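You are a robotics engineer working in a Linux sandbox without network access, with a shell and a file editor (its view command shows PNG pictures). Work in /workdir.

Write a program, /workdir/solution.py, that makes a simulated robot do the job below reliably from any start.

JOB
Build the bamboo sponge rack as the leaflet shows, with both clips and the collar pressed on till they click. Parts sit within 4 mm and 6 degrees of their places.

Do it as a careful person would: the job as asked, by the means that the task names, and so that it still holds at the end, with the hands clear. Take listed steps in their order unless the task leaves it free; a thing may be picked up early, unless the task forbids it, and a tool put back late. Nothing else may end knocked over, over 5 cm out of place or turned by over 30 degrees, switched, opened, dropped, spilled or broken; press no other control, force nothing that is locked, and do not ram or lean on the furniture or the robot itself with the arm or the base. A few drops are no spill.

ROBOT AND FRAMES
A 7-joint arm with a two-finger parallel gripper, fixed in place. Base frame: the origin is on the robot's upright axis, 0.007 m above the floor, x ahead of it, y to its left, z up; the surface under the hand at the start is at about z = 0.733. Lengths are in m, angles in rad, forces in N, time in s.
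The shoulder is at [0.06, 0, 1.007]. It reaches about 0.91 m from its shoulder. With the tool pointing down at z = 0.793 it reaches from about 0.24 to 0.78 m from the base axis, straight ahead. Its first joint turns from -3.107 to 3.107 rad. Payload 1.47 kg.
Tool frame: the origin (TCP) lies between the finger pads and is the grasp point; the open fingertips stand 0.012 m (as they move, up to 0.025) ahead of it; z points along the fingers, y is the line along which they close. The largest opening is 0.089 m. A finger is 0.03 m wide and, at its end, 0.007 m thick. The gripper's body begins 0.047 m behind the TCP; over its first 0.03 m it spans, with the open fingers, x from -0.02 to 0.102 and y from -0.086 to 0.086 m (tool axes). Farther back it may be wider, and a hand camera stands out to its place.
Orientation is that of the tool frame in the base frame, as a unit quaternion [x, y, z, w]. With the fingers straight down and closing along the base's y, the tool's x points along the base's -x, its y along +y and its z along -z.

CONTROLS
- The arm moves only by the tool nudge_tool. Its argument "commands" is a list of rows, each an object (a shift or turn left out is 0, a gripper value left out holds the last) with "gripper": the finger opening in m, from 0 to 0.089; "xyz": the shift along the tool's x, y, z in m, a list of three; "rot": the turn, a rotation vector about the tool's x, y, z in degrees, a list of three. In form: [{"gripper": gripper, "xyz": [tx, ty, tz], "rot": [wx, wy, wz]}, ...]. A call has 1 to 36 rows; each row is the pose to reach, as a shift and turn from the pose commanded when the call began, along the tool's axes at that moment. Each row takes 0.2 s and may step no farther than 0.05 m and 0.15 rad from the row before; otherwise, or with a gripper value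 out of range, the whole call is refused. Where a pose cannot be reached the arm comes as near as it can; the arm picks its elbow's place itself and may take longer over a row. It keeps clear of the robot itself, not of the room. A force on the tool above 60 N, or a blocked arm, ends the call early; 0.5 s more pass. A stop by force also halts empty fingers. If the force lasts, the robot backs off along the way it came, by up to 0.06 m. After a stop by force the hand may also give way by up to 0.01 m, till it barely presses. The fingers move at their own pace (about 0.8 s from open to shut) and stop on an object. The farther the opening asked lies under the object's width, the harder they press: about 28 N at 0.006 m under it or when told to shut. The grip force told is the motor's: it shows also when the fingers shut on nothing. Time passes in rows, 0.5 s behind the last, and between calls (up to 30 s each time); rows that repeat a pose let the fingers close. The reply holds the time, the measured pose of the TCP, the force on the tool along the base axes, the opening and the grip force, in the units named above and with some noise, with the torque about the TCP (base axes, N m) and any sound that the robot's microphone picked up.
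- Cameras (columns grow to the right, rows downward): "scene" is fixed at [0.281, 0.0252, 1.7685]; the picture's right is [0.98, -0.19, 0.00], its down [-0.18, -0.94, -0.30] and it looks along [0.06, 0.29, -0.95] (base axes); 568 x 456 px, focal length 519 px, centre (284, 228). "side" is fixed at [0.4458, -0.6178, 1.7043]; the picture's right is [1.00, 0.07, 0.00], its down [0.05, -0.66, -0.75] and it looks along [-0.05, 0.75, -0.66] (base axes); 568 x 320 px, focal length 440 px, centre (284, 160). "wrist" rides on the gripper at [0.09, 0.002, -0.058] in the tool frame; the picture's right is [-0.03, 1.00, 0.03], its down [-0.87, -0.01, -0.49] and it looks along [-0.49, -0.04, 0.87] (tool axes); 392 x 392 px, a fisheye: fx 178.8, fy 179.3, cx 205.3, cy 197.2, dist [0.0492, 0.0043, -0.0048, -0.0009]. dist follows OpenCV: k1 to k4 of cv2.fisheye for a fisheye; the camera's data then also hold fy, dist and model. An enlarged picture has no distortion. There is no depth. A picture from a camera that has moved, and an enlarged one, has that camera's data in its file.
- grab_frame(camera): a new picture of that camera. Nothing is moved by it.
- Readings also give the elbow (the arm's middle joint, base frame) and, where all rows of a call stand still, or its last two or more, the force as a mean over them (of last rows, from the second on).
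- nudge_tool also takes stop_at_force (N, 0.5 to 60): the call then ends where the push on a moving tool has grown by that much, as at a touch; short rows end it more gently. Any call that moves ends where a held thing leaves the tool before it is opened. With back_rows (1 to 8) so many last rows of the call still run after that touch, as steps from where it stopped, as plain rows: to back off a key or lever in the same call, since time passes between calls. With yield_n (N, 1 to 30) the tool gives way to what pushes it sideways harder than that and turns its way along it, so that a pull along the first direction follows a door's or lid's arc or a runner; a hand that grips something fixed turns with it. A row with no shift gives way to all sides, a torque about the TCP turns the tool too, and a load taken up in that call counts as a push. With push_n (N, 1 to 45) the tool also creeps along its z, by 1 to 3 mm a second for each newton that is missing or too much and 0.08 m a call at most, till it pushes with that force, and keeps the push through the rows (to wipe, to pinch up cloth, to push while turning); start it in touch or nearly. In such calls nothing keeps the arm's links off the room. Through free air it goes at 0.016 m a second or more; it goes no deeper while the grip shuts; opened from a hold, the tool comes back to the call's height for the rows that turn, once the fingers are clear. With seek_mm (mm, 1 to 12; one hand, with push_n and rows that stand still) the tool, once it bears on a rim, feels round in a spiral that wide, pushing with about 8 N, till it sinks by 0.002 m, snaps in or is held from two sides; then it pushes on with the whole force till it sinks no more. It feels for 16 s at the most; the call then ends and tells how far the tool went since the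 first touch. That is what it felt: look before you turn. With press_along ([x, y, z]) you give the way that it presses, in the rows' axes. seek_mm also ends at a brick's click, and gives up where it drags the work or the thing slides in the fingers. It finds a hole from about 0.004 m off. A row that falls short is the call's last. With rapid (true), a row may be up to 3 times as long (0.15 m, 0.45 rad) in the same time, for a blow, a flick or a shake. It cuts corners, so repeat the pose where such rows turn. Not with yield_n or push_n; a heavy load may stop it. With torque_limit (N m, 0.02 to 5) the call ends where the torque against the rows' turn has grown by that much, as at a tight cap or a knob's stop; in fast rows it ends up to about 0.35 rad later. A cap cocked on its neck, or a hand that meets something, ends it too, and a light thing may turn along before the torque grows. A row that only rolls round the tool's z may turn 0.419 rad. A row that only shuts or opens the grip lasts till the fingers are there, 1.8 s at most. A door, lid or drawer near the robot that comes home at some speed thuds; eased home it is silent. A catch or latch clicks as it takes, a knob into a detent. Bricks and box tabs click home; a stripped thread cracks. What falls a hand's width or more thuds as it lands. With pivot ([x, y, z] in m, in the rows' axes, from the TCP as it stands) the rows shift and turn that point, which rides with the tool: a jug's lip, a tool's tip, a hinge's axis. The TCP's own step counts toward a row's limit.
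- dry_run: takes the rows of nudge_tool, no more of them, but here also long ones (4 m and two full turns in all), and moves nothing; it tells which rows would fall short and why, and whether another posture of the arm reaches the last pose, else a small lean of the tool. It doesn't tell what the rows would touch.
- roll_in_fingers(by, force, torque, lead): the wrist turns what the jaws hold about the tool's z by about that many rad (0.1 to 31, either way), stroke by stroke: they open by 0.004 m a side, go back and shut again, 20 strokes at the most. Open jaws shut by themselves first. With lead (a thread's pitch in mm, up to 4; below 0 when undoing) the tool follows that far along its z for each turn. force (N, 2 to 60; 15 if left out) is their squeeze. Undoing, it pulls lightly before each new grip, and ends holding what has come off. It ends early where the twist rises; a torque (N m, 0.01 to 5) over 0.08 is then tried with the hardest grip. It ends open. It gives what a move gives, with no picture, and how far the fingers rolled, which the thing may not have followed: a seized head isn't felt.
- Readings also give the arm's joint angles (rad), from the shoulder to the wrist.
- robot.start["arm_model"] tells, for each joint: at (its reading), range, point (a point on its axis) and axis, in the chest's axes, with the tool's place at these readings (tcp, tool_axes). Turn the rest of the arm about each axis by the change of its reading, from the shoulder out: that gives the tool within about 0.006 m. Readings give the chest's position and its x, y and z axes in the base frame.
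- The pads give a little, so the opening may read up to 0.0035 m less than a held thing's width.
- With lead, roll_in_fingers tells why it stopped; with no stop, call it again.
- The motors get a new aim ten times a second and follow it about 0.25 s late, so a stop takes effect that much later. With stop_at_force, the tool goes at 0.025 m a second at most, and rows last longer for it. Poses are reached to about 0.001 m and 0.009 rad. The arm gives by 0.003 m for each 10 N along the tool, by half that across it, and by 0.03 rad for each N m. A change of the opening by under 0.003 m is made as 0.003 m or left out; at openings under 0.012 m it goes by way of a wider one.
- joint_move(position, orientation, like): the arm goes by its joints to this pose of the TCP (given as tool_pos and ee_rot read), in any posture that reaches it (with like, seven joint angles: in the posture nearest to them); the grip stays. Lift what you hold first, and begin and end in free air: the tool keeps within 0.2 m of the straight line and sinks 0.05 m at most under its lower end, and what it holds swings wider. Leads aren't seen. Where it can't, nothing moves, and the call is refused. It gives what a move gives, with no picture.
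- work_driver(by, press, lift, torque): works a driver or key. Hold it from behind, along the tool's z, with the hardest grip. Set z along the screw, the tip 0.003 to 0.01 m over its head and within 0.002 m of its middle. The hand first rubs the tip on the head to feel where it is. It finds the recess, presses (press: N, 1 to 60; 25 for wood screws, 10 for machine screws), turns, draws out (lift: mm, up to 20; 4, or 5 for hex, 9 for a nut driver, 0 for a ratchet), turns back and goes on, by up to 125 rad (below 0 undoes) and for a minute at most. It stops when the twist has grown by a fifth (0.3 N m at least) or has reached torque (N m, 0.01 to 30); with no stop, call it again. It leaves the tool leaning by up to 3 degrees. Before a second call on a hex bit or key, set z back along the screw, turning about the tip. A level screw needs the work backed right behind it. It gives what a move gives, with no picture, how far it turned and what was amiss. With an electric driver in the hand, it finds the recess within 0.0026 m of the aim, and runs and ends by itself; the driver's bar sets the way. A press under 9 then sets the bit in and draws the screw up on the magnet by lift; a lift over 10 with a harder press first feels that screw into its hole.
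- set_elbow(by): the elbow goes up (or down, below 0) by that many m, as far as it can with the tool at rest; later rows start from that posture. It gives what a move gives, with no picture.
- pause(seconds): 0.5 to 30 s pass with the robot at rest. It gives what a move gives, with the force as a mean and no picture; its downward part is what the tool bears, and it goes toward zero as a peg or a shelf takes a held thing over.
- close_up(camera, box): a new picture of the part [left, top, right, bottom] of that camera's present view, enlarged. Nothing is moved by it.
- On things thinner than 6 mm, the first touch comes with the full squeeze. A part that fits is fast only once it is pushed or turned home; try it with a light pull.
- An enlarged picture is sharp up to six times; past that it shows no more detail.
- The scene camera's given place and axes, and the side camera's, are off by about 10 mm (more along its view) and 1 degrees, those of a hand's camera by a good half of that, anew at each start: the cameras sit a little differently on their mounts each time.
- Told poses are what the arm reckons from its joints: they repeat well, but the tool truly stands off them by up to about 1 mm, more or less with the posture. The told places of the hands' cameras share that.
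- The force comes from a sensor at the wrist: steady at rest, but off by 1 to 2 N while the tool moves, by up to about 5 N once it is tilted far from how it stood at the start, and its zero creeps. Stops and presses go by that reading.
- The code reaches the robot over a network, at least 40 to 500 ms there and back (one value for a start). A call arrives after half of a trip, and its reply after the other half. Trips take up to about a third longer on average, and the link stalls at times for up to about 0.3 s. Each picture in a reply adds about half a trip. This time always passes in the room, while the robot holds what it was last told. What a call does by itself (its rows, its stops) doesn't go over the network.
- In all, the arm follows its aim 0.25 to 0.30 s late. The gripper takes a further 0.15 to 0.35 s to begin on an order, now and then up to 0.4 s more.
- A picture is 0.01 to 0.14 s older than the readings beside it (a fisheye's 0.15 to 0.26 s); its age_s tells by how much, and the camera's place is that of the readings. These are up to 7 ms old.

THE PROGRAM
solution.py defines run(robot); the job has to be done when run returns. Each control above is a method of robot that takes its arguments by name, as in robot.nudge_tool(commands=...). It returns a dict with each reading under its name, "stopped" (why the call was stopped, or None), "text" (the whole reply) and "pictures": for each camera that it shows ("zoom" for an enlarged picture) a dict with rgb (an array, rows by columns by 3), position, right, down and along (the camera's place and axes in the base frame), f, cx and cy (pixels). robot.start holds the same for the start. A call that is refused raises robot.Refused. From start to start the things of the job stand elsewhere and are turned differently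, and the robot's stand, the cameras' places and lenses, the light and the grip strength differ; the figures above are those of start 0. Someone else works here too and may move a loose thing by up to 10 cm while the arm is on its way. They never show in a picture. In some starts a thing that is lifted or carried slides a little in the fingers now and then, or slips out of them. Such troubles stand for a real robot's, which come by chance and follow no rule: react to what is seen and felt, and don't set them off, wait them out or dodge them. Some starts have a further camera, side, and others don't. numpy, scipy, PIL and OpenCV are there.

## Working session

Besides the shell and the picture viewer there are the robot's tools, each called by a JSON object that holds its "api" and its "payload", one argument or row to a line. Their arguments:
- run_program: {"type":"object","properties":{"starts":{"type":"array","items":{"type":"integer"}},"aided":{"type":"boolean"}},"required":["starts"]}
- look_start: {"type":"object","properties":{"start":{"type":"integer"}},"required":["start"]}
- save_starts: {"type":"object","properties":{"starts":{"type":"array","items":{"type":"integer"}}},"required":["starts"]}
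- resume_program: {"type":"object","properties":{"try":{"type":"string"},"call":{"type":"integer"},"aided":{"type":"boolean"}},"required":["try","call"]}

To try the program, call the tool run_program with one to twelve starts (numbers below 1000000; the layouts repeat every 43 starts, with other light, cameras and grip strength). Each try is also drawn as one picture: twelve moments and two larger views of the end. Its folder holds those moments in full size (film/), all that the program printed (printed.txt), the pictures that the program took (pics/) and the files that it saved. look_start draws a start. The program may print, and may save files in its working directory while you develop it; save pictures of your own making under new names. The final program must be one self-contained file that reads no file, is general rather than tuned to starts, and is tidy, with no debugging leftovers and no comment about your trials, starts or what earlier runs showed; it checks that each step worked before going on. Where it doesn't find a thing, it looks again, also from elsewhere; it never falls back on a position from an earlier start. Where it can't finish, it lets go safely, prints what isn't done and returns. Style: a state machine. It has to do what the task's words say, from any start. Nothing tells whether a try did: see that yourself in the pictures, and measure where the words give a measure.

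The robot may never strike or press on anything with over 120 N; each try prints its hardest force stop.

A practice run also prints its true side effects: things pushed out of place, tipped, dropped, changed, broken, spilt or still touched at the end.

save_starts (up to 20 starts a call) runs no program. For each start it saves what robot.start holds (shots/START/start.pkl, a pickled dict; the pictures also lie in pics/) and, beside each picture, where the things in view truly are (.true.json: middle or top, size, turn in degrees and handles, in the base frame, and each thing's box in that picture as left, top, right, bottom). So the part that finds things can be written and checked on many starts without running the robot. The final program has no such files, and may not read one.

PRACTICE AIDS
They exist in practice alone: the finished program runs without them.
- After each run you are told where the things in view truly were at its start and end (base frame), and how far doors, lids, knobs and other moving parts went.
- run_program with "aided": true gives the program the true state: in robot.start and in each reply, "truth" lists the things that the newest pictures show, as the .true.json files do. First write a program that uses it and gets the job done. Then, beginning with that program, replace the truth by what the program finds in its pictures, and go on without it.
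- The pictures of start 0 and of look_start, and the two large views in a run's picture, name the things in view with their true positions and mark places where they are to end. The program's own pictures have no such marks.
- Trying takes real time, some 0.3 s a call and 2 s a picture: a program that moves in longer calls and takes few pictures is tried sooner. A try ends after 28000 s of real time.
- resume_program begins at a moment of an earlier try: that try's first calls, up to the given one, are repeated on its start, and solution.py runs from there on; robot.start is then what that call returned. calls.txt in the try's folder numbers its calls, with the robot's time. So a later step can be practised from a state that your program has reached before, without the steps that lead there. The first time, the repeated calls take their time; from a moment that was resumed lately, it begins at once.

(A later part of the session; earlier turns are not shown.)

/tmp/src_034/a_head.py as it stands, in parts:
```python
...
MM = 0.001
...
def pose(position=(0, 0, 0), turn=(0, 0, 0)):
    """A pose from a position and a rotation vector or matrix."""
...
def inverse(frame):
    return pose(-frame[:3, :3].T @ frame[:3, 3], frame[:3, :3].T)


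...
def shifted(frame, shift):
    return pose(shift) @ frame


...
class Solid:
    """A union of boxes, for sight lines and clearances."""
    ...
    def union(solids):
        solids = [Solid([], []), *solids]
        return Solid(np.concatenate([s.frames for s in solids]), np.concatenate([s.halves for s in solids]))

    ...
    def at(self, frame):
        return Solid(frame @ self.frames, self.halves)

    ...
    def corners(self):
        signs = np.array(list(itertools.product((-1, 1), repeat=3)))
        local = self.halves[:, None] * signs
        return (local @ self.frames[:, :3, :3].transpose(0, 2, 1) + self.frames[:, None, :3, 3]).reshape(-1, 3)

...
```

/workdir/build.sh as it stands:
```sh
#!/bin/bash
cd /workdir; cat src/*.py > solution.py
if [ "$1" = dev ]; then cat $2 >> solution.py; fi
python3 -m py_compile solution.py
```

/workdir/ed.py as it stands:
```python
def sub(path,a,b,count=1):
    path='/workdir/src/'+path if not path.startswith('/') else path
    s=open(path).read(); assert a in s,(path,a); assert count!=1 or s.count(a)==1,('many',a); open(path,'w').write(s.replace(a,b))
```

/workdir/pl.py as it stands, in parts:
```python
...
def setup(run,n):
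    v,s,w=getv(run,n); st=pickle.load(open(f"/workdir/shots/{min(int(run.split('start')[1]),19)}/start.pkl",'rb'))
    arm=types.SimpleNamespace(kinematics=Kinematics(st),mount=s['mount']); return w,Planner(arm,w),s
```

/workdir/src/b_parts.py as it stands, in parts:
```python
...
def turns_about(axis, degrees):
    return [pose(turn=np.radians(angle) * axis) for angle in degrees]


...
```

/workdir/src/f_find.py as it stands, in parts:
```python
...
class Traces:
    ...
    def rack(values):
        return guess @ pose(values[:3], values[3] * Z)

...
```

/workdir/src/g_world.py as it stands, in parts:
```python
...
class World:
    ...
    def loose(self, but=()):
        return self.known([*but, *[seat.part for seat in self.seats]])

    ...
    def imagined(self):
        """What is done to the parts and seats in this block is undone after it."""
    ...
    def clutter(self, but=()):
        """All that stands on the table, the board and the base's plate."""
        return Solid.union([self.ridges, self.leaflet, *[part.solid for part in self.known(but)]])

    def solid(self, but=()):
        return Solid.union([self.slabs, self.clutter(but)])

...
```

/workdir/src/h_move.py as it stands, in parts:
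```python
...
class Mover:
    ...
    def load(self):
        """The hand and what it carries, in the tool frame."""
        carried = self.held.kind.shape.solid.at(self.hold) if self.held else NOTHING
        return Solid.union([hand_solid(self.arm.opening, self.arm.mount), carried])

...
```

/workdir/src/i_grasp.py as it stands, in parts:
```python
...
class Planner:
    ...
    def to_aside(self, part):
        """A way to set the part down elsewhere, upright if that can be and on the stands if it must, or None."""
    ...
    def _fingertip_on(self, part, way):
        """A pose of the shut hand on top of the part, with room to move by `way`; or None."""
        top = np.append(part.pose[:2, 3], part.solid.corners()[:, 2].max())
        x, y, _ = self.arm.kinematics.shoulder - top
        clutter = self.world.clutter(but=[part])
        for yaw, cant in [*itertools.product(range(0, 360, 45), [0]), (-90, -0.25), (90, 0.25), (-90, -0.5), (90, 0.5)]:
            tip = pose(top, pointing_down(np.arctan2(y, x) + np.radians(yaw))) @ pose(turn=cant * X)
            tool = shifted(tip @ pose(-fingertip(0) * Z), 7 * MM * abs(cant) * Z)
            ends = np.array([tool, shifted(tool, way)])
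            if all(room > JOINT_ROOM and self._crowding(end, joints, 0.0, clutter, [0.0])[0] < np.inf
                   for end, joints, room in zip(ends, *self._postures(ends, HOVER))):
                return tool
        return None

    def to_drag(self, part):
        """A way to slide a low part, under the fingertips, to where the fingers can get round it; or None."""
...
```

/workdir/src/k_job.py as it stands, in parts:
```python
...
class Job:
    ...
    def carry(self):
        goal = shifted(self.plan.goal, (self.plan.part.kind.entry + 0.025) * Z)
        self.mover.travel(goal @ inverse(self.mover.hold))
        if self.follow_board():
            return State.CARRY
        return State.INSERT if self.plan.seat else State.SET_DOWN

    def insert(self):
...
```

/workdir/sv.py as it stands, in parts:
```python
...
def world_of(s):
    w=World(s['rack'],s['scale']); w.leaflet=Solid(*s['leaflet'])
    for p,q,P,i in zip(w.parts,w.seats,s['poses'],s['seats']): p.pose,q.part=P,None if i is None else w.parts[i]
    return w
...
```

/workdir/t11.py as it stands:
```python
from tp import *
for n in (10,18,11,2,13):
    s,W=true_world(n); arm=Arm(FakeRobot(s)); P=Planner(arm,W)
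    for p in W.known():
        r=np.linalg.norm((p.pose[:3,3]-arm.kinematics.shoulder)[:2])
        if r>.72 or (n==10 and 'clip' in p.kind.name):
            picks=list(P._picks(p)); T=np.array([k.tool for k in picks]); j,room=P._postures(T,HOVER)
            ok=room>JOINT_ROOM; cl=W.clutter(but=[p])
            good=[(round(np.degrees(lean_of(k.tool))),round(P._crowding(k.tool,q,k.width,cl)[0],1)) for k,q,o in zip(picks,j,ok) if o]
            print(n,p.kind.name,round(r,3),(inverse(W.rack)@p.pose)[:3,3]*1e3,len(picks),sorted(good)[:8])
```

```bash
cd /workdir && cat src/k_job.py
```

```text
# ---------------------------------------------------------------------------------------- the job

class State(enum.Enum):
    """Each state is run by the method of Job that has its name, which returns the next state."""
    ORIENT = "find the base and calibrate the cameras on it"
    SURVEY = "find the loose parts"
    CHOOSE = "plan the next move"
    APPROACH = "go over the part and look at it"
    DRAG = "slide it out of a tight spot"
    GRASP = "take the part and lift it"
    CARRY = "bring it over its goal"
    INSERT = "line it up with its seat and let it in"
    SET_DOWN = "stand it on a free spot"
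    RELEASE = "let go and draw back"
    CHECK = "see that the part sits in its seat"
    TRUE_UP = "see that the rail lies in the middle"
    NUDGE = "pinch the rail back to the middle"
    MAKE_ROOM = "pinch the rail's far end, to get its cap from under the clip"
    RUSH = "press the clip before the rail slides back"
    REFASTEN = "press a part again that may have come off"
    PRESS = "press the part till it clicks"
    INSPECT = "look over the finished rack"
    RECOVER = "get clear after a step that failed"
    GIVE_UP = "let go safely"
    FINISH = "take the hand away and report"
    DONE = "return"


MOST_MOVES, MOST_TROUBLES, MOST_PRESSES, MOST_POPS, MOST_NUDGES, MOST_INSPECTIONS = 70, 25, 4, 8, 4, 4

# The offsets in millimetres at which a part is tried in its seat, one after the other.
FEELERS = [(0, 0), (0, 0), (1.2, 1.2), (-1.2, -1.2), (1.2, -1.2), (-1.2, 1.2), (2.2, 0), (-2.2, 0)]

# A survey's rounds: the wrist camera's stations (x, y in the rack's millimetres) and its yaws there.
ROUNDS = [([(-310, 10), (0, 10), (290, 10)], (90, 60, 120, 0, 180, 30, 150)),
          ([(300, 0), (0, 0), (-300, 0)], (170, 140, 200, 10, 60)),
          ([(-420, 100), (-330, -140), (0, -120), (0, 120), (330, -140), (400, 100)], (10, 40, -20, 90, 170))]
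RAIL_ENDS = [(np.mean(SLOTS) + side * RAIL_END, 0) for side in (-1, 1)]


class Job:
    """The state machine."""

    def __init__(self, robot):
        self.arm = Arm(robot)
        camera = camera_pose(self.arm.frames["scene"])
        self.middle = camera[:3, 3] + camera[:3, 2] * (ROUGH_BOARD - camera[2, 3]) / camera[2, 2]
        self.adopt(World(pose(self.middle), USUAL_SCALE))
        self.plan = self.origin = None          # the move at hand, and where its part was taken from
        self.early, self.seat_views = [], []    # parts to move before the rack hems them in; views of the seat
        self.oriented = self.stale = False      # stale: something may have moved since the last survey
        self.sequel = self.side = None          # the state that follows the truing; the end of the rail at hand
        self.stroke = None                      # how far past a clip's top the hand was sent when one last clicked
        self.moves = self.troubles = self.tries = self.nudges = self.inspections = 0

    def adopt(self, world):
        self.world, self.mover, self.planner = world, Mover(self.arm, world), Planner(self.arm, world)

    def run(self):
        state = State.ORIENT
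        while state is not State.DONE:
            state = self.step(state)

    def step(self, state):
        try:
            return getattr(self, state.name.lower())()
        except (Trouble, self.arm.robot.Refused, ValueError, cv2.error) as trouble:
            print(f"Could not {state.value}: {trouble}.")
            self.troubles += 1
            ending = {State.GIVE_UP: State.FINISH, State.FINISH: State.DONE}
            return ending.get(state, State.RECOVER if self.troubles < MOST_TROUBLES else State.GIVE_UP)

    # Steps that the states share

    def overview(self, camera, low, high, tiles):
        """Wide views of a part of the table, with their cameras corrected on the base and the board."""
        views = self.arm.look(camera, [self.world.spot(*corner) for corner in itertools.product(*zip(low, high))],
                              0.03, tiles)
        for view in views:
            self.world.register(view)
        return views

    def look_around(self, area, stations, yaws):
        """The scene camera's view of an area, and the wrist camera's from some stations."""
        self.mover.stand_aside()
        self.follow_board()
        views = self.overview("scene", area.low, area.high, tiles=2 if area is RACK_AREA else 3)
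        for station in np.array(stations):
            if self.mover.view(self.world.spot(*station), 0.36, yaws):
                views += self.overview("wrist", station - 200, station + 200, tiles=2)
        return views

    def hand_view(self, *poses):
        """A wrist view of the part at hand in some poses, and of what is around."""
        kind = self.plan.part.kind
        points = np.concatenate([carry(frame, kind.shape.corners) for frame in poses])
        views = self.arm.look("wrist", points, 0.03, tiles=2 if kind.shape.radius > 0.07 else 1)
        if not views:
            raise Trouble(f"the {kind.name} is out of the wrist camera's sight")
        return views

    def holding(self):
        return self.mover.held is not None and abs(self.arm.opening - self.plan.width + MM) < 4 * MM

    def see_hold(self, views):
        """Measures how the part sits in the fingers; they leave it free only to slide and swing between them."""
        part, tool = self.plan.part, views[0].tool
        if not self.holding():
            raise Trouble(f"the {part.kind.name} has left the fingers")
        finds = []
        for slide, swing in ((1.2 * MM, 0.02), (5 * MM, 0.1), (10 * MM, 0.3)):
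            finds.append(self.world.refit(part, tool @ self.mover.hold, views,
                                          [slide, 0.5 * MM, slide, 0.006, swing, 0.006], shifts=tool[:3, :3],
                                          turns=tool[:3, :3], pivot=tool[:3, 3], tries=int(20 * slide / MM)))
            if finds[-1].sure > 0.52:
                break
        best = max(finds[0]._replace(sure=1.1 * finds[0].sure), *finds, key=SURENESS)
        if best.sure < 0.25:
            raise Trouble(f"the {part.kind.name} is not to be made out in the fingers")
        part.pose = part.kind.nearest(best.pose, tool @ self.mover.hold)
        self.mover.hold = inverse(tool) @ part.pose

    def see_seat(self, views):
        """The pose that the part is to have in its seat, as these and the last few views show the rack."""
        part, seat = self.plan.part, self.plan.seat
        self.seat_views = self.seat_views[:1] + self.seat_views[1:][-1:] + [view.behind(part.solid) for view in views]
        found = self.world.locate(seat, self.seat_views, part)
        if found.sure < 0.25:
            raise Trouble(f"the seat of the {part.kind.name} is not to be made out")
        return part.kind.nearest(found.pose, part.pose)

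    def line_up(self):
        """The tool's pose that would put the held part in its seat, from one picture of the two."""
        views = self.hand_view(self.arm.aim @ self.mover.hold, self.plan.goal)
        self.see_hold(views)
        return self.see_seat(views) @ inverse(self.mover.hold)

    def sits(self, views):
        """Tells whether the views show the part in its seat, or ready to be pressed into it."""
        part = self.plan.part
        find, offset = self.world.compare(part, self.see_seat(views), views)
        part.pose = part.kind.nearest(find.pose, part.pose)
        return find.sure > 0.3 and offset < part.kind.play

    def follow_board(self):
        """Tells whether the board has been moved; what stands or is to stand on it has then gone along."""
        world = self.world
        views = self.arm.look("scene", carry(world.rack, world.board.corners), 0.02)
        motion = world.board_motion(views[0]) if views else None
        if motion is None:
            return False
        if self.mover.held:
            self.plan = self.plan._replace(goal=world.taken_along(self.plan.goal, motion))
            self.origin = None if self.origin is None else world.taken_along(self.origin, motion)
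        world.move_board(motion)
        self.stale = True
        return True

    def watch_tall_parts(self):
        """Notes if a part that stands in a carried one's way has been moved."""
        world = self.world
        tall = [part for part in world.loose(but=[self.plan.part])
                if part.solid.corners()[:, 2].max() > world.level + 0.03]
        if tall:
            points = np.concatenate([part.solid.corners() for part in tall])
            views = self.arm.look("scene", points) + self.arm.look("wrist", points)
            for part in tall if views else ():
                world.recheck(part, views)
                self.stale |= part.pose is None

    def clicked(self):
        """Tells whether the part at hand has been heard to go home."""
        return self.plan.part.kind.clicks and self.arm.clicks > len(self.world.fastened())

    def hover_over(self, plan):
        """Goes over a part in its seat, with the fingers set for pressing it."""
        part = plan.part
        self.mover.travel(self.planner.hover(plan.goal @ inverse(plan.hold), part),
                          opening=part.kind.press_opening * self.world.scale)
        if self.follow_board():
            raise Trouble("the board has been moved")

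    def bear_down(self, part, tool, run_up=()):
        """Presses on a part in its seat with the fingertips, and lifts them off."""
        arm, pops = self.arm, self.arm.pops
        part.presses += 1
        home = arm.press(shifted(tool, -3 * MM * Z), tool[2, 3] - part.kind.entry, PRESS_FORCE, run_up)
        arm.glide(shifted(tool, 0.02 * Z), 0.01)
        if home is not None and part.kind is self.world.clips[0].kind:
            self.stroke = home - tool[:3, 3]
        if arm.pops == pops:
            part.held_at = pops

    def push_home(self, plan):
        self.hover_over(plan)
        hover = self.arm.aim
        tool = self.planner.fingertips_on(plan.part, hover)
        self.arm.move(shifted(tool, 0.02 * Z))
        self.bear_down(plan.part, tool)
        self.arm.move(hover)

    def may_press(self, part):
        return part.presses < MOST_PRESSES + min(self.arm.pops, MOST_POPS)

    def suspect(self):
        """The filled seat to press again after a pop. A part that is still fast bears that without a sound."""
        seats = self.world.fastened()
        doubtful = [seat for seat in seats if seat.part.held_at < self.arm.pops and self.may_press(seat.part)]
        return min(doubtful, key=lambda seat: seat.part.held_at) if doubtful and self.arm.clicks < len(seats) else None

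    def side_to_press(self):
        """The end of the rail whose clip is about to be pressed, or 0."""
        due = self.sequel is State.PRESS and not self.clicked() and self.may_press(self.plan.part)
        return dict(zip(self.world.clips, (-1, 1))).get(self.suspect() or (self.plan.seat if due else None), 0)

    def pinch(self, side, tighter=0.0):
        """Shuts the fingers like a calliper on one end of the rack, which slides the cap in; tells if that was done."""
        arm = self.arm
        tool, span = self.planner.calliper(side)
        if not span:
            return False
        hover = self.planner.above(tool, HOVER)
        self.mover.travel(hover, opening=span + CALLIPER_PLAY)
        if self.follow_board():
            raise Trouble("the board has been moved")
        if arm.glide(tool, 2 * CREEP, touch=6) or distance(arm.aim, tool) < 2 * MM:
            arm.grip(span - tighter, gently=True)
            return True
        arm.glide(hover, 0.01)
        return False

    def end_pinch(self):
        self.arm.grip(self.arm.opening + CALLIPER_PLAY)
        self.arm.glide(self.planner.above(self.arm.aim, HOVER), 0.01)

    def after_truing(self, state):
        """The state to go to in order to come to the given one with the rail in the middle."""
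        self.sequel, self.nudges = state, 0
        return State.TRUE_UP if self.world.rail.part and any(map(self.world.occupant, self.world.clips)) else state

    # States

    def orient(self):
        arm = self.arm
        arm.errors = dict.fromkeys(arm.errors, np.eye(4))
        from_above = self.troubles % 2 and self.mover.view(self.middle, 0.5, range(0, 360, 45))
        if not from_above:
            self.mover.stand_aside()
        self.adopt(World(sight_base(arm, "wrist" if from_above else "scene", self.middle), USUAL_SCALE))
        rack, scale, error, misfit = calibrate(gauge_base(arm, self.mover), gauge_fingers(arm))
        if misfit > 3:
            raise Trouble("the views of the base do not agree")
        self.adopt(World(rack, scale))
        self.mover.stand_aside()
        arm.errors = {"wrist": error, "scene": scene_error(arm, self.world)}
        behind = [self.world.spot(x, y, z) for x in (-340, 340) for y, z in ((150, 0), (460, 270))]
        self.world.find_leaflet(arm.look("scene", behind, 0, tiles=2))
        self.oriented = True
        return State.SURVEY

    def survey(self):
        world = self.world
        for effort, (stations, yaws) in enumerate(ROUNDS):
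            area = WIDE_AREA if effort == 2 else WORK_AREA
            views = self.look_around(area, stations, yaws)
            if not effort:
                world.refresh(views)
            world.search(views, area)
            if len(world.known()) == len(world.parts):
                break
        self.early, self.stale = self.planner.hemmed_in(), False
        return State.CHOOSE

    def choose(self):
        seats = self.world.open_seats()
        self.plan, self.seat_views, self.tries = None, [], 0
        self.moves += 1
        if self.moves > MOST_MOVES:
            return State.GIVE_UP
        if not seats:
            return State.INSPECT if self.inspections < MOST_INSPECTIONS else self.after_truing(State.FINISH)
        if self.stale:
            return State.SURVEY
        while self.early and not self.plan:
            self.plan = self.planner.to_free([self.early.pop()])
        self.plan = self.plan or self.planner.next_move(seats[0])
        if not self.plan:
            self.troubles += MOST_TROUBLES // 4
            raise Trouble(f"no {seats[0].kind.name} is to be had")
        return State.APPROACH

    def approach(self):
        plan, part = self.plan, self.plan.part
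        expected = part.pose
        self.mover.travel(self.planner.hover(expected @ plan.grasp, part), opening=plan.opening)
        if self.follow_board():
            return State.CHOOSE
        self.watch_tall_parts()
        views = self.hand_view(expected)
        self.world.recheck(part, views)
        if part.pose is None:
            raise Trouble(f"the {part.kind.name} is no longer there")
        if plan.seat and distance(part.pose, plan.goal) < 0.01 and (self.clicked() or self.sits(views)):
            return State.CHECK
        self.origin = part.pose = part.kind.nearest(part.pose, expected)
        if not within(part.pose, expected, 4 * MM, 6):
            return State.CHOOSE
        return State.GRASP if plan.width else State.DRAG

    def drag(self):
        arm, plan, part = self.arm, self.plan, self.plan.part
        tool = part.pose @ plan.grasp
        arm.move(shifted(tool, 0.025 * way_out(tool)))
        arm.glide(shifted(tool, -5 * MM * way_out(tool)), CREEP, touch=4)
        arm.glide(shifted(arm.aim, -4 * MM * Z), CREEP)
        arm.glide(shifted(arm.aim, (plan.goal - part.pose)[:3, 3] * (1, 1, 0)), 2 * CREEP, touch=15)
        arm.glide(shifted(arm.aim, HOVER * Z), 0.01)
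        part.pose, self.stale = plan.goal, True
        return State.CHOOSE

    def grasp(self):
        arm, plan, part = self.arm, self.plan, self.plan.part
        tool = part.pose @ plan.grasp
        arm.move(shifted(self.planner.hover(tool, part), -0.01 * way_out(tool)))
        if not arm.glide(tool, 2 * CREEP, touch=6):
            arm.move(shifted(arm.aim, MM * Z))
            if distance(arm.aim, tool) > 4 * MM:
                raise Trouble(f"the fingers met something at the {part.kind.name}")
        arm.grip(plan.width - 0.01)
        self.mover.held, self.mover.hold = part, inverse(arm.aim) @ tool @ plan.hold
        if not self.holding():
            raise Trouble(f"the fingers missed the {part.kind.name}")
        if not arm.glide(shifted(arm.aim, 0.03 * Z), 3 * CREEP, touch=15):
            raise Trouble(f"the {part.kind.name} did not come up")
        return State.CARRY

    def carry(self):
        goal = shifted(self.plan.goal, (self.plan.part.kind.entry + 0.025) * Z)
        self.mover.travel(goal @ inverse(self.mover.hold))
        if self.follow_board():
            return State.CARRY
        return State.INSERT if self.plan.seat else State.SET_DOWN

    def insert(self):
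        arm, part = self.arm, self.plan.part
        over = (part.kind.entry + 4 * MM) * Z
        goal = self.line_up()
        for _ in range(3):
            arm.glide(shifted(goal, over), 3 * CREEP, touch=6)
            goal = self.line_up()
            if within(arm.tool, shifted(goal, over), 1.5 * MM, 1):
                break
        goal = shifted(goal, self.world.rack[:3, :2] @ FEELERS[self.tries] * MM)
        arm.move(shifted(goal, over - 2 * MM * Z), CREEP)
        arm.press(shifted(goal, -2 * MM * Z), goal[2, 3] + MM, SETTLE_FORCE)
        views = self.hand_view(arm.aim @ self.mover.hold)
        self.see_hold(views)
        if self.clicked() or (arm.tool[2, 3] < goal[2, 3] + 6.5 * MM and self.sits(views)):
            return State.RELEASE
        self.tries += 1
        arm.move(shifted(arm.aim, over), 3 * CREEP)
        if self.tries == len(FEELERS):
            raise Trouble(f"the {part.kind.name} does not go in")
        return State.INSERT

    def set_down(self):
        arm, part = self.arm, self.plan.part
        self.see_hold(self.hand_view(arm.aim @ self.mover.hold))
        goal = part.kind.nearest(self.plan.goal, part.pose) @ inverse(self.mover.hold)
        if arm.glide(shifted(goal, 0.006 * Z), 3 * CREEP, touch=5):
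            arm.glide(shifted(goal, -0.02 * Z), CREEP / 2, touch=2.5)
        return State.RELEASE

    def release(self):
        arm, part = self.arm, self.plan.part
        part.pose = arm.tool @ self.mover.hold
        if distance(arm.aim, arm.tool) > 1.5 * MM:
            arm.move(arm.tool)
        arm.grip(self.plan.width + PLAYS[-1])
        self.mover.held = None
        arm.glide(self.planner.hover(arm.aim, part), 0.006)
        return State.CHECK if self.plan.seat else State.CHOOSE

    def check(self):
        """From above, a part that stands proud can look seated; in doubt it is also looked at from a slant."""
        part, goal = self.plan.part, self.plan.goal
        proud = not part.kind.clicks and (part.pose - goal)[2, 3] > part.kind.play
        views = self.hand_view(part.pose)
        if not self.clicked() and (proud or not self.sits(views)):
            if self.mover.view(goal[:3, 3], 0.25, (-45, -135, 45, 135, 0, 180), leans=(-10, 0, 10)):
                views, self.seat_views = self.hand_view(part.pose, goal), []
            if not self.sits(views):
                raise Trouble(f"the {part.kind.name} is not in its seat")
        if self.world.hollowness(part, part.pose, views) < -0.5:
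            raise Trouble(f"the {part.kind.name} is upside down")
        for seat in self.world.seats:
            if seat.part and seat.kind is part.kind and distance(seat.place, self.plan.seat.place) < 0.04:
                self.world.verify(seat, views)
                self.stale |= seat.part is None
        if part.kind.clicks and not self.clicked() and part.presses < MOST_PRESSES:
            return self.after_truing(State.PRESS) if self.plan.seat in self.world.clips else State.PRESS
        if part.kind.clicks and not self.clicked():
            print(f"Not sure: a {part.kind.name} is in its place, but was not heard to click.")
        self.world.fill(self.plan.seat, part)
        return self.after_truing(State.CHOOSE)

    def true_up(self):
        """The rail is free to slide along itself; a cap can then lift a clip or tip a panel."""
        world, views = self.world, []
        for x, _ in RAIL_ENDS:
            if self.mover.view(world.spot(x, -22, 310), 0, ROUNDS[0][1], leans=(25, 35, 15, 45)):
                views += self.overview("wrist", (x - 130, -90), (x + 130, 150), tiles=2)
        if self.follow_board():
            return State.CHOOSE
        drift, near = world.rail_drift(views), self.side_to_press()
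        if drift is None:
            self.side, needed = (-1) ** self.nudges, self.nudges < 2
        else:
            juts = {side: side * drift + max(0.0, -side * world.clip_drift(seat, views))
                    for side, seat in zip((-1, 1), world.clips)}
            self.side = max(juts, key=juts.get)
            allowed = max(1.2 + 0.6 * self.nudges, 2.5 * abs(near)) * MM
            needed = juts[self.side] > allowed and self.nudges < MOST_NUDGES
        if needed:
            return State.NUDGE
        if near and (self.stroke is not None or world.cap_gap(near, drift, views) < 0.7 * MM):
            return State.MAKE_ROOM
        if self.suspect():
            return State.REFASTEN
        if self.arm.clicks < len(world.fastened()):
            print("Not sure: a clip or the collar is in its place, but was not heard to stay on.")
            self.arm.clicks = len(world.fastened())
        return self.sequel

    def nudge(self):
        self.nudges += 1
        if self.pinch(self.side):
            self.end_pinch()
        return State.TRUE_UP

    def make_room(self):
        near = self.side = self.side_to_press()
        bare = self.world.occupant(self.world.clips[near < 0]) is None
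        if self.pinch(-near, (bare + 0.3 * min(self.arm.pops, 3)) * MM):
            if self.stroke is not None:
                return State.RUSH
            self.end_pinch()
        return State.REFASTEN if self.suspect() else self.sequel

    def rush(self):
        arm, part = self.arm, self.world.occupant(self.world.clips[self.side > 0])
        tool = self.planner.fingertips_on(part, arm.aim)
        if not self.planner.has_room(tool, part):
            self.end_pinch()
            return State.REFASTEN if self.suspect() else self.sequel
        wide, over = arm.opening + PLAYS[0], shifted(tool, 0.025 * Z)
        out = pose(shifted(arm.aim, 0.05 * way_out(arm.aim))[:3, 3], tool[:3, :3])
        self.bear_down(part, tool, [(arm.aim, 0.02, wide), (out, 0.015, wide), (out, 0.02, wide), (over, 0.045, 0.0),
                                    (over, 0.02, 0.0), (tool, 0.007, 0.0), (shifted(tool, self.stroke), 0.005, 0.0)])
        return self.after_truing(self.sequel)

    def refasten(self):
        seat = self.suspect()
        plan = self.planner.to_seat(seat.part, seat)
        if plan:
            self.push_home(plan)
        else:
            seat.part.held_at = self.arm.pops
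        return self.after_truing(self.sequel)

    def press(self):
        if self.clicked():
            self.hover_over(self.plan)
        else:
            self.push_home(self.plan)
        return State.CHECK

    def inspect(self):
        self.inspections += 1
        self.world.refresh(self.look_around(RACK_AREA, RAIL_ENDS, ROUNDS[0][1]))
        return State.SURVEY if self.world.open_seats() else self.after_truing(State.FINISH)

    def recover(self):
        """A part that is still held goes back to where it was taken from, or else straight down."""
        plan, self.stale = self.plan, True
        if plan:
            plan.part.failures += 1
        if self.holding() and self.origin is not None:
            self.follow_board()
            self.plan, self.origin = plan._replace(goal=self.origin, seat=None), None
            self.arm.glide(shifted(self.arm.aim, 0.02 * Z), 3 * CREEP, touch=15)
            return State.CARRY
        self.let_go()
        return State.SURVEY if self.oriented else State.ORIENT

    def let_go(self):
        arm, part = self.arm, self.mover.held
        if part:
            self.mover.held = part.pose = None
            if arm.opening > max(self.plan.width - 0.007, 0.003):
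                arm.glide(shifted(arm.aim, -0.3 * Z), 2 * CREEP, touch=4)
            arm.grip(max(self.plan.opening, arm.opening + PLAYS[-1]))
        arm.glide(shifted(arm.aim, 0.03 * way_out(arm.aim)), 3 * CREEP, touch=15)

    def give_up(self):
        self.let_go()
        return State.FINISH

    def finish(self):
        for seat in self.world.open_seats():
            print(f"Not done: a {seat.kind.name} is not in its place.")
        self.mover.stand_aside()
        return State.DONE


def run(robot):
    Job(robot).run()
```

```bash
cd /workdir && cat src/e_arm.py; cat /tmp/t11.py; cat pl.py
```

```text
# ---------------------------------------------------------------------------------------- the arm

WIDEST = 0.089
SETTLE_FORCE, PRESS_FORCE = 7.0, 48.0
CREEP = 1.5 * MM        # the length of a row where a touch is to be felt
ROUGH_BOARD = 0.75       # a first guess at the height of the work


class Trouble(Exception):
    """A step did not work out; the job goes on from a fresh look."""


def fingertip(opening):
    """How far the fingertips stand ahead of the TCP."""
    return float(np.sqrt(0.055 ** 2 - (0.0355 - (WIDEST - opening) / 2) ** 2) - 0.03)


def finger_shape(opening):
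    """The fingers' outline as the wrist camera sees it, in the tool frame."""
    shape = Shape(1.0)
    tip, pad = fingertip(opening) / MM, opening / 2 / MM
    chains = [[(15.1, 2.2, -1.7), (15.1, 7.2, -1.7), (15.1, 7.2, -14)],
              [(13, 0, -1.7), (-14.7, 0, -1.7), (-14.7, 0, -31)]]
    for side, chain in itertools.product((-1, 1), chains):
        corners = np.add(chain, (0, pad, tip)) * (1, side, 1)
        for a, b in zip(corners, corners[1:]):
            shape.line(a, b, X, X)
        shape.fill((-14, side * (pad + 1), tip - 30), (14, side * (pad + 7), tip - 3))
    return shape.done(1)


def hand_solid(opening, mount):
    """The hand in the tool frame, as it hides things; with a mount, as it needs room: with camera and hull."""
    tip, pad = fingertip(opening) / MM, opening / 2 / MM
    boxes = [[(-22, -45, -77), (22, 45, -47)], [(-39, -53, -150), (39, 53, -77)],
             [(-66, -22, -145), (-39, 22, -90)], [(-47, -47, -290), (47, 47, -150)]]
    knuckle = np.interp(pad, (0, 12, 22, 44), (58, 55, 53, 42))
    steps = [(0, 16, 7.2), (16, 38, 11.5), (38, 46, 20), (46, 56, 34), (56, 64, 44), (64, tip + 100, knuckle)]
    for side, (near, far, thick) in itertools.product((-1, 1), steps):
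        boxes.append([(-16, side * pad, tip - far), (16, side * (pad + thick), tip - near)])
    if mount is None:
        return Solid.of_corners(np.array(boxes) * MM)
    lens = mount[:3, 3] / MM
    boxes += [[lens + (-13, -14, -38), lens + (27, 14, 12)], [(39, -8, -130), lens + (10, 8, -30)]]
    backs = [pose(np.multiply((0, side * (pad + 7.2), tip), MM), side * 0.42 * X) @ pose((0, -side * 3 * MM, -0.03))
             for side in (-1, 1)]
    return Solid.union([Solid.of_corners(np.array(boxes) * MM), Solid(backs, [(0.016, 3 * MM, 0.03)] * 2)])


def limb_solid(points):
    """Upper arm, forearm and wrist, from the points on the joints' axes."""
    frames, halves = [], []
    for a, b, radius in ((0, 3, 0.075), (3, 5, 0.065), (5, 6, 0.05)):
        way = points[b] - points[a]
        frames.append(pose(points[a] + way / 2, turn_onto(Z, way)))
        halves.append((radius, radius, np.linalg.norm(way) / 2 + (0.05 if b < 6 else 0)))
    return Solid(frames, halves)


def pointing_down(yaw, lean=0.0):
    """The tool's axes with its x (the camera's side) at the yaw, leaning about its y."""
    return (pose(turn=yaw * Z) @ pose(turn=np.pi * X) @ pose(turn=lean * Y))[:3, :3]


class Arm:
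    """Moves the robot and takes its pictures."""

    def __init__(self, robot):
        self.robot, self.reading = robot, robot.start
        self.kinematics = Kinematics(robot.start)
        self.aim = pose(robot.start["tool_pos"], self.kinematics.tool[:3, :3])
        self.frames = {name: robot.grab_frame(camera=name)["pictures"][name] for name in ("scene", "wrist")}
        self.gains = {name: white_balance(frame["rgb"]) for name, frame in self.frames.items()}
        self.mount = inverse(self.aim) @ camera_pose(self.frames["wrist"])
        self.errors = {"scene": np.eye(4), "wrist": np.eye(4)}    # each camera's true pose in its told one
        self.steady, self.tare = True, np.zeros(3)
        self.pops = 0       # how many push fits were heard to come off
        self.clicks = 0     # how many were heard to go on, less those

    @property
    def joints(self):
        return np.array(self.reading["joint angles"])

    @property
    def opening(self):
        return float(np.clip(self.reading["grip_width"], 0, WIDEST))

    @property
    def force(self):
        return np.array(self.reading.get("mean force", self.reading["ft_force"])) - self.tare

    @property
    def tool(self):
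        return pose(self.reading["tool_pos"], Rotation.from_quat(self.reading["ee_rot"]).as_matrix())

    def _listen(self, reply):
        for sound in re.findall("click|snap|pop", " ".join(re.findall("heard.*", reply["text"]))):
            self.clicks += -1 if sound == "pop" else 1
            self.pops += sound == "pop"
        return reply

    def _note(self, reply, steady):
        self.reading, self.steady = self._listen(reply), steady

    def _lose_aim(self):
        """After a move that fell short, takes the pose where the arm comes to rest as the commanded one."""
        self.rest()
        self.aim = self.tool

    def glide(self, goal, pace=0.04, touch=None):
        """Moves straight to the goal, `pace` metres a row; tells whether it got there without a stop."""
        while True:
            step = inverse(self.aim) @ goal
            shift, turn = step[:3, 3], turn_of(step)
            count = 1 + int(max(np.linalg.norm(shift) / pace, np.linalg.norm(turn) / min(0.13, 8 * pace)))
            shares = np.minimum(np.arange(1, count + 3) / count, 1)[:36]
            rows = [{"xyz": (share * shift).tolist(), "rot": np.degrees(share * turn).tolist()} for share in shares]
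            guard = {"stop_at_force": float(touch)} if touch else {}
            self._note(self.robot.nudge_tool(commands=rows, **guard), steady=True)
            self.aim = self.aim @ pose(shares[-1] * shift, shares[-1] * turn)
            astray = distance(self.aim, self.tool) > 0.015 + 1.5 * MM * np.linalg.norm(self.force)
            if astray or self.reading["stopped"] or "out of reach" in self.reading["text"]:
                self._lose_aim()
                return False
            if shares[-1] == 1:
                return True

    def sweep(self, legs):
        """Runs through some legs (goal, pace, opening) in one call, with no pause between them."""
        rows, start = [], self.aim
        for goal, pace, opening in legs:
            step = inverse(start) @ goal
            count = 1 + int(max(distance(start, goal) / pace, np.linalg.norm(turn_of(step)) / 0.13))
            for share in np.arange(1, count + 1) / count:
                row = inverse(self.aim) @ start @ pose(share * step[:3, 3], share * turn_of(step))
                rows.append({"xyz": row[:3, 3].tolist(), "rot": np.degrees(turn_of(row)).tolist(), "gripper": opening})
            start = goal
        self._note(self.robot.nudge_tool(commands=rows + rows[-1:] * 2), steady=True)
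        self.aim = start
        if self.reading["stopped"] or "out of reach" in self.reading["text"]:
            self._lose_aim()
            raise Trouble("the arm was held up")

    def move(self, goal, pace=0.04):
        if not self.glide(goal, pace):
            raise Trouble("the arm was held up")

    def swing(self, goal, joints):
        """Moves by the joints to a pose, in a given posture."""
        if np.allclose(goal, self.aim, atol=1e-4) and np.abs(joints - self.joints).max() < 0.2:
            return
        try:
            reply = self.robot.joint_move(position=goal[:3, 3].tolist(), like=joints.tolist(),
                                          orientation=Rotation.from_matrix(goal[:3, :3]).as_quat().tolist())
        except self.robot.Refused as refusal:
            if np.abs(joints - self.joints).max() < 0.4:
                raise Trouble(f"the arm cannot go there: {refusal}") from refusal
            halfway = (joints + self.joints) / 2
            self.swing(self.kinematics.forward(halfway[None])[0][0], halfway)
            self.swing(goal, joints)
            return
        self._note(reply, steady=False)
        self.aim = goal
        if reply["stopped"] or distance(goal, self.tool) > 0.005:
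            self._lose_aim()
            raise Trouble("the arm was held up")

    def press(self, goal, level, force, run_up=()):
        """Creeps toward the goal till a touch, or sweeps through a run-up; then presses down in steps.

        It gives way to the side, ends at the force, at the level or one step past a click, and eases off.
        The result is the commanded place at which it clicked, or None.
        """
        self.tare += self.force
        clicks, home = self.clicks, None
        if run_up:
            self.sweep(run_up)
        else:
            self.glide(goal, CREEP, touch=6)
        start = self.aim
        while home is None and self.force[2] < force and self.tool[2, 3] > level:
            home = self.aim[:3, 3] if self.clicks > clicks else None
            give = np.clip(0.6 * self.force[:2], -2, 2)
            if distance(self.aim, start) > 0.06 or not self.glide(shifted(self.aim, np.append(give, -3.5) * MM), CREEP):
                break
        if distance(self.aim, self.tool) > 2 * MM:
            self.glide(pose(self.tool[:3, 3] - MM * Z, start[:3, :3]), 3 * CREEP)
        return home

    def grip(self, opening, gently=False):
        steps = int(abs(opening - self.opening) / (3.3 * MM)) if gently else 0
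        openings = np.clip([*np.linspace(self.opening, opening, steps + 1)[1:-1], *[opening] * 4], 0, WIDEST)
        self._note(self.robot.nudge_tool(commands=[{"gripper": float(width)} for width in openings]), steady=True)

    def rest(self):
        self._note(self.robot.pause(seconds=0.5), steady=True)

    def body(self, joints):
        """The whole arm in a posture."""
        tools, _, points = self.kinematics.forward(joints[None])
        return Solid.union([limb_solid(points[0]), hand_solid(self.opening, self.mount).at(tools[0])])

    def _close_up(self, name, low, high):
        data = self.frames[name]
        corners = np.array(list(itertools.product(*zip(low, high))))
        if data.get("model") == "fisheye":
            corners = cv2.fisheye.distortPoints(corners[None], np.eye(3), np.array(data["dist"], float))[0]
        pixels = corners * (data["f"], data.get("fy", data["f"])) + (data["cx"], data["cy"])
        box = np.clip(np.sort(pixels, axis=0)[1:3] + [[-2], [2]], 0, data["rgb"].shape[1::-1])
        reply = self._listen(self.robot.close_up(camera=name, box=box.round().astype(int).ravel().tolist()))
        picture = reply["pictures"]["zoom"]
        return {**picture, "rgb": (picture["rgb"] * self.gains[name]).round().astype(np.uint8)}

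    def _mosaic(self, name, low, high, tiles):
        """One picture of a window, given in tangents, pieced together from close-ups."""
        need = (high - low) / self.frames[name]["rgb"].shape[1::-1]
        counts = np.ceil(tiles * need / need.max() - 0.2).clip(1).astype(int)
        focal = float((counts / need).min())
        cuts = [np.linspace(0, size, n + 1).astype(int) for size, n in zip((high - low) * focal, counts)]
        rgb = np.zeros((cuts[1][-1], cuts[0][-1], 3), np.uint8)
        for (left, right), (top, bottom) in itertools.product(*[zip(cut, cut[1:]) for cut in cuts]):
            left, top = max(0, left - 6), max(0, top - 6)
            corner = low + np.divide((left, top), focal)
            tile = self._close_up(name, corner, low + np.divide((right, bottom), focal))
            ratio = tile["f"] / focal
            warp = np.c_[ratio * np.eye(2), corner * tile["f"] + (tile["cx"], tile["cy"]) + (ratio - 1) / 2]
            piece = cv2.warpAffine(tile["rgb"].astype(np.float32), warp, (int(right - left), int(bottom - top)),
                                   flags=cv2.INTER_CUBIC | cv2.WARP_INVERSE_MAP, borderMode=cv2.BORDER_REPLICATE)
            place = rgb[top:bottom, left:right]
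            shared = place.any(2)
            place[:] = np.clip(piece * (place[shared].sum(0) + 1) / (piece[shared].sum(0) + 1), 0, 255).round()
        return {**tile, "rgb": rgb, "f": focal, "cx": -low[0] * focal, "cy": -low[1] * focal}

    def look(self, name, points, margin=0.01, tiles=1):
        """A list with a close view of the points; it is empty if the camera does not have them in view."""
        data = self.frames[name]
        told = self.aim @ self.mount if name == "wrist" else camera_pose(data)
        field = (np.array([(0, 0), data["rgb"].shape[1::-1]]) - (data["cx"], data["cy"])) / data["f"]
        local = carry(inverse(told @ self.errors[name]), points)
        depth = np.maximum(local[:, 2:], 0.02)
        low = np.clip(((local[:, :2] - margin) / depth).min(0), *field.clip(-1.1, 1.1))
        high = np.clip(((local[:, :2] + margin) / depth).max(0), *field.clip(-1.1, 1.1))
        if (high - low).min() * data["f"] < 16:
            return []
        if not self.steady:
            self.rest()
        picture = self._mosaic(name, low, high, tiles) if tiles > 1 else self._close_up(name, low, high)
        told = camera_pose(picture)
        if name == "scene":
            return [View(picture, told @ self.errors[name], self.body(self.joints))]
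        tool = told @ inverse(self.mount)
        hand = hand_solid(self.opening, None).at(tool)
        return [View(picture, told @ self.errors[name], Solid(hand.frames, hand.halves + 0.4 * MM), tool)]


import sys; sys.path.insert(0,'/workdir')
from pl import *
np.set_printoptions(precision=1,suppress=True,linewidth=170)
w,P,s=setup('037_start103',93); s=pickle.load(open(sorted(glob.glob('runs/037_start103/state*'))[-1],'rb'))[1]; w=P.world=world_of(s)
part=[p for p in w.loose() if 'clip' in p.kind.name]; print([(p.kind.name,(inverse(w.rack)@p.pose)[:3,3]*1e3,np.degrees(turn_of(inverse(w.rack)@p.pose))) for p in w.loose()],len(w.known()))
print(carry(inverse(w.rack),w.leaflet.corners()).min(0)*1e3)
part=part[0]; cl=w.clutter(but=[part])
for k in P._picks(part):
    (j,),(room,)=P._postures(k.tool[None],HOVER); T=inverse(w.rack)@k.tool
    g=P.hand(k.width+.006).at(k.tool).gap(cl)
    if g>-.004: print(round(k.cost,1),round(k.width*1e3),T[:3,2],T[:3,0],'room',round(room,2),'gap',round(g*1e3,1),P._crowding(k.tool,j,k.width,cl)[0])
"""setup(run, view n) -> world, planner"""
from sv import *
import types,time
def setup(run,n):
    v,s,w=getv(run,n); st=pickle.load(open(f"/workdir/shots/{min(int(run.split('start')[1]),19)}/start.pkl",'rb'))
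    arm=types.SimpleNamespace(kinematics=Kinematics(st),mount=s['mount']); return w,Planner(arm,w),s
```

```bash
cd /workdir && ./build.sh dev dev_log.py && python3 /tmp/t11.py; sed -n 150,263p src/b_parts.py
```

```text
[('brush holder', array([349.4, 119.4,  45. ]), array([   0.4,    0.1, -156.3])), ('scourer holder', array([291. ,  -2.7,  20.3]), array([ -0.3,   0.1, 154.5])), ('brush collar', array([ 302.8, -117.2,    9. ]), array([-0. ,  0. , 45.8])), ('rail clip', array([  9.3, 114.3,   7.5]), array([ -0.1,  -0. , 109.6]))] 12
[-248.7  178.9   -7.1]
3.9 18 [-0.8 -0.3 -0.5] [-0.5 -0.2  0.9] room -1.0 gap -0.3 inf
4.4 18 [-0.8 -0.3 -0.5] [-0.5 -0.2  0.9] room -1.0 gap 0.7 inf
6.0 18 [-0.8 -0.3 -0.5] [-0.5 -0.2  0.9] room -1.0 gap 2.0 inf
2.7 18 [-0.7 -0.2 -0.7] [-0.7 -0.2  0.7] room -1.0 gap 2.1 inf
3.3 18 [-0.7 -0.2 -0.7] [-0.7 -0.2  0.7] room -1.0 gap 2.1 inf
4.9 18 [-0.7 -0.2 -0.7] [-0.7 -0.2  0.7] room -1.0 gap 2.1 inf
    rests: list             # the ways that it can lie, the usual two first
    pinches: list
    likes: list             # the turns after which it looks the same
    bite: float             # how far the fingertips reach past the pinched point
    entry: float            # how far it slides into its seat
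    play: float = 3 * MM    # how far off its seat it may look
    halfway: tuple = (QUARTER * Y, -QUARTER * Y)    # the turns in which it is set down on its way to upright
    twins: tuple = (np.pi * X,)     # the turns after which it looks nearly the same
    spin: np.ndarray = None     # the axis of a round part
    press_opening: float = None     # for a part that clicks: how far apart the fingertips press on it

    @property
    def clicks(self):
        return self.press_opening is not None

    def squared(self, frame):
        """The pose with a round part spun so that its y lies level and its z points up if it can."""
        if self.spin is None:
            return frame
        y, across = frame[:3, 1], frame[:3, :3] @ np.cross(self.spin, Y)
        return frame @ pose(turn=np.arctan2(-y[2], across[2]) * self.spin)

    def nearest(self, target, frame):
        """Of the poses that look like the target, the one nearest to the given frame."""
        goal = max((target @ like for like in self.likes), key=lambda goal: (goal * frame)[:3, :3].sum())
        if self.spin is None:
            return goal
        swing = turn_onto(frame[:3, :3] @ self.spin, goal[:3, :3] @ self.spin)
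        return pose(goal[:3, 3], turned(frame, swing)[:3, :3])

    def offset(self, frame, goal, eye):
        """How far the part's corners are from a goal, as seen from an eye; depth is vague and counts less."""
        corners = carry(frame, self.shape.corners)
        shifts, sights = carry(self.nearest(goal, frame), self.shape.corners) - corners, unit(corners - eye)
        return np.linalg.norm(shifts - 0.6 * (shifts * sights).sum(1, keepdims=True) * sights, axis=1).max()


def catalogue(scale):
    def pinch(point, axis, width, cost=0.0):
        return Pinch(np.multiply(point, scale * MM), axis, width * scale * MM, cost)

    spots = (0, -20, 20, -40, 40, -60, 60, -90, 90)
    around = [turn[:3, 1] for turn in turns_about(Z, range(0, 180, 15))]
    rolls = turns_about(X, (0, -15, 15, -30, 30))
    end_for_end, any_way = turns_about(Z, (0, 180)), turns_about(Z, range(0, 360, 30))
    round_rests = [Rest(0 * X, 1), Rest(0.44 * X, 360, 30), Rest(QUARTER * X, 180)]
    kinds = [
        Kind("end panel", 2, panel_shape().done(scale), "wood",
             [Rest(0 * X, 180), Rest(np.pi * Z, 180), Rest(QUARTER * Y), Rest(-QUARTER * Y)],
             [pinch((0, y, z), X, 10, cost) for y, z, cost in ((FORK, 50, 0), (10, -38, 3), (-52, -38, 4))]
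             + [pinch((0, FORK, z), Y, 38, 3 + z / 40) for z in (0, 16, 32, 48)]
             + [pinch((0, y, -45), Z, 50, 3 - y / 40) for y in (4, -24, -52)],
             [pose()], bite=12 * MM, entry=18 * MM, play=4.5 * MM, halfway=(-QUARTER * X,), twins=()),
        Kind("brush holder", 1, holder_shape(95).done(scale), "white", round_rests,
             [pinch(z * Z, axis, 50, cost) for axis in around for z, cost in ((30, 0), (5, 1))],
             any_way, bite=12 * MM, entry=12 * MM, spin=Z),
        Kind("scourer holder", 1, holder_shape(42).done(scale), "teal", round_rests,
             [pinch(7 * Z, axis, 50) for axis in around], any_way, bite=11 * MM, entry=12 * MM, spin=Z),
        Kind("brush collar", 1, collar_shape().done(scale), "teal", round_rests,
             [pinch(4 * Z, axis, 51) for axis in around], any_way, bite=4 * MM, entry=8 * MM, spin=Z,
             press_opening=30 * MM),
        Kind("rail clip", 2, clip_shape().done(scale), "teal", [Rest(0 * X, 180), Rest(QUARTER * Y, 180)],
             [pinch(0 * Z, Y, 46.8), pinch(0 * Z, X, 18.8, 0.5)],
             end_for_end, bite=5 * MM, entry=CLIP_DEPTH * MM, press_opening=0.0,
             halfway=(QUARTER * Y, -QUARTER * Y, 1.83 * Y, -1.83 * Y), twins=(QUARTER * Y, np.pi * Y, -QUARTER * Y)),
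        Kind("slat", 4, slat_shape().done(scale), "wood",
             [Rest(0 * X, 180), Rest(QUARTER * X, 180), Rest(QUARTER * Y, 180)],
             [pinch((x, 0, 6), Y, 9, (x / 35) ** 2) for x in spots]
             + [pinch(x * X, Z, 22, 1 + (x / 80) ** 2) for x in spots], end_for_end, bite=6 * MM, entry=16 * MM),
        Kind("cloth rail", 1, rail_shape().done(scale), "metal", [Rest(0 * X, 180)],
             [pinch(x * X, roll[:3, 1], 12, (x / 25) ** 2) for x in spots for roll in rolls],
             [flip @ roll for flip in end_for_end for roll in rolls], bite=7 * MM, entry=21 * MM, twins=(), spin=X),
    ]
    return {kind.name: kind for kind in kinds}


class Part:
    """One part, and where it was last seen; its pose is None while it is lost."""

    def __init__(self, kind):
        self.kind, self.pose = kind, None
        self.presses = self.failures = 0
        self.held_at = 0    # how many pops had been heard when it last stayed on after a press

    @property
    def solid(self):
        return self.kind.shape.solid.at(self.pose)


@dataclass(eq=False)
class Seat:
    """A part's place in the rack's frame. It rests on the parts of other seats, or else on the base."""
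    kind: Kind
    place: np.ndarray
    on: tuple = ()
    part: Part = None


def leaflet_seats(kinds, scale):
    """The seats in the order that the leaflet fills them."""
    def seat(name, x, y, z, *on):
        return Seat(kinds[name], pose(np.array([x, y, z]) * scale * MM), on)

    middle = np.mean(SLOTS)
    panels = [seat("end panel", x, 0, PLATE + 70) for x in SLOTS]
    brush = seat("brush holder", *RINGS[0], PLATE + 47.5)
    return [*panels,
            *[seat("slat", middle, y, PLATE + 45, *panels) for y in NOTCHES],
            seat("cloth rail", middle, FORK, PLATE + 124, *panels),
            *[seat("rail clip", x, FORK, PLATE + 148 - CLIP_DEPTH, panel) for x, panel in zip(SLOTS, panels)],
            seat("scourer holder", *RINGS[1], PLATE + 21), brush,
            seat("brush collar", *RINGS[0], PLATE + 96, brush)]
```

```bash
cd /workdir && cat > /tmp/e1.py <<'EOF'
from ed import sub
sub('i_grasp.py','''        for yaw, cant in [*itertools.product(range(0, 360, 45), [0]), (-90, -0.25), (90, 0.25), (-90, -0.5), (90, 0.5)]:
''','''        for cant, yaw in itertools.product((0, 0.25, -0.25, 0.5, -0.5), range(0, 360, 30)):
''')
EOF
PYTHONPATH=. python3 /tmp/e1.py; cat > /tmp/t12.py <<'EOF'
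import sys; sys.path.insert(0,'/workdir')
from pl import *
np.set_printoptions(precision=2,suppress=True,linewidth=170)
w,P,s=setup('037_start103',93); s=pickle.load(open(sorted(glob.glob('runs/037_start103/state*'))[-1],'rb'))[1]; w=P.world=world_of(s)
part=[p for p in w.loose() if 'clip' in p.kind.name][0]
print(carry(inverse(w.rack),w.leaflet.corners())*1e3, carry(inverse(w.rack),P.arm.kinematics.shoulder))
t=time.time(); pl=P.to_drag(part); print(time.time()-t)
if pl: print((inverse(w.rack)@pl.goal)[:3,3]*1e3, inverse(w.rack)@part.pose@pl.grasp)
print(P._fingertip_on(part,0*X))
p0=part.pose
for dx in (-70,-40,-20,0,40,70,100):
    row=[]
    for dy in (0,15,30,45):
        part.pose=shifted(p0,w.rack[:3,:2]@(dx,dy)*MM); row.append(bool(P.to_aside(part)))
    print(dx,row)
EOF
python3 /tmp/t12.py
```

```text
[[-247.66  239.53   -7.06]
 [-248.72  230.95   -2.03]
 [-229.08  391.8   256.56]
 [-230.15  383.22  261.59]
 [ 173.14  187.52   -6.67]
 [ 172.07  178.94   -1.64]
 [ 191.71  339.79  256.95]
 [ 190.65  331.21  261.98]
 [-247.5   240.88   -2.24]
 [-247.49  240.96    1.76]
 [-224.8   424.44   -6.1 ]
 [-224.8   424.52   -2.1 ]
 [ 173.3   188.86   -1.85]
 [ 173.31  188.94    2.15]
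 [ 195.99  372.42   -5.71]
 [ 196.    372.51   -1.71]] [ 0.04 -0.53  0.26]
6.022714853286743
[[-0.37  0.9  -0.23  0.47]
 [ 0.93  0.36 -0.09  0.51]
 [ 0.   -0.25 -0.97  0.78]
 [ 0.    0.    0.    1.  ]]
-70 [False, True, True, True]
-40 [False, True, True, True]
-20 [False, False, True, True]
0 [False, False, True, True]
40 [True, True, True, True]
70 [True, True, True, True]
100 [True, True, True, True]
```

```bash
cd /workdir && cat > /tmp/t12.py <<'EOF'
import sys; sys.path.insert(0,'/workdir')
from pl import *
np.set_printoptions(precision=1,suppress=True,linewidth=170)
w,P,s=setup('037_start103',93); s=pickle.load(open(sorted(glob.glob('runs/037_start103/state*'))[-1],'rb'))[1]; w=P.world=world_of(s)
part=[p for p in w.loose() if 'clip' in p.kind.name][0]
print([carry(inverse(w.rack),s.corners()).max(0)*1e3 for s in w.slabs])
world, heights = w, part.solid.corners()[:, 2]
steps = [slab for slab in world.slabs if slab.corners()[:, 2].max() > heights.min() + 4 * MM]
walls = Solid.union([world.clutter(but=[part]), *steps]); print(len(steps), np.ptp(heights))
def gap(way): return part.solid.at(pose(way)).gap(walls, 0.03)
print(gap(0*X))
ways = [length * turn[:3, 0] for length in (0.02, 0.04, 0.07) for turn in turns_about(Z, range(0, 360, 20))]
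ways = [way for way in ways if min(gap(share * way) for share in (0.25, 0.5, 0.75, 1)) > 0]
for way in sorted(ways, key=lambda way: -gap(way))[:16]:
    with world.imagined():
        part.pose = goal = shifted(part.pose, way); free = P.to_aside(part)
    print(w.rack[:3,:3].T@way*1e3, round(gap(way)*1e3), bool(free), P._fingertip_on(part,way) is not None)
EOF
python3 /tmp/t12.py
```

```text
[array([145.2,  82.7,  13.3]), array([375. , 153.4,   0. ]), array([2822.5, 2822.5,  -11.5])]
1 0.015053963138119464
0.01244734790630915
[ 3.  19.8  0. ] 30 True False
[-3.9 19.6  0. ] 30 True False
[30.1 26.4  0. ] 30 True False
[-20.8  34.2   0. ] 30 True False
[-31.2  25.    0. ] 30 True False
[-66.3  22.5   0. ] 30 True False
[65.2 25.4  0. ] 30 True False
[ 9.6 17.5  0. ] 30 True False
[-54.6  43.8   0. ] 30 True False
[-10.4  17.1   0. ] 30 False False
[19.2 35.1  0. ] 29 True False
[-7.8 39.2  0. ] 28 True False
[37.3 14.5  0. ] 27 True False
[ 6.1 39.5  0. ] 26 True False
[15.  13.2  0. ] 26 True False
[-37.9  12.8   0. ] 25 True False
```

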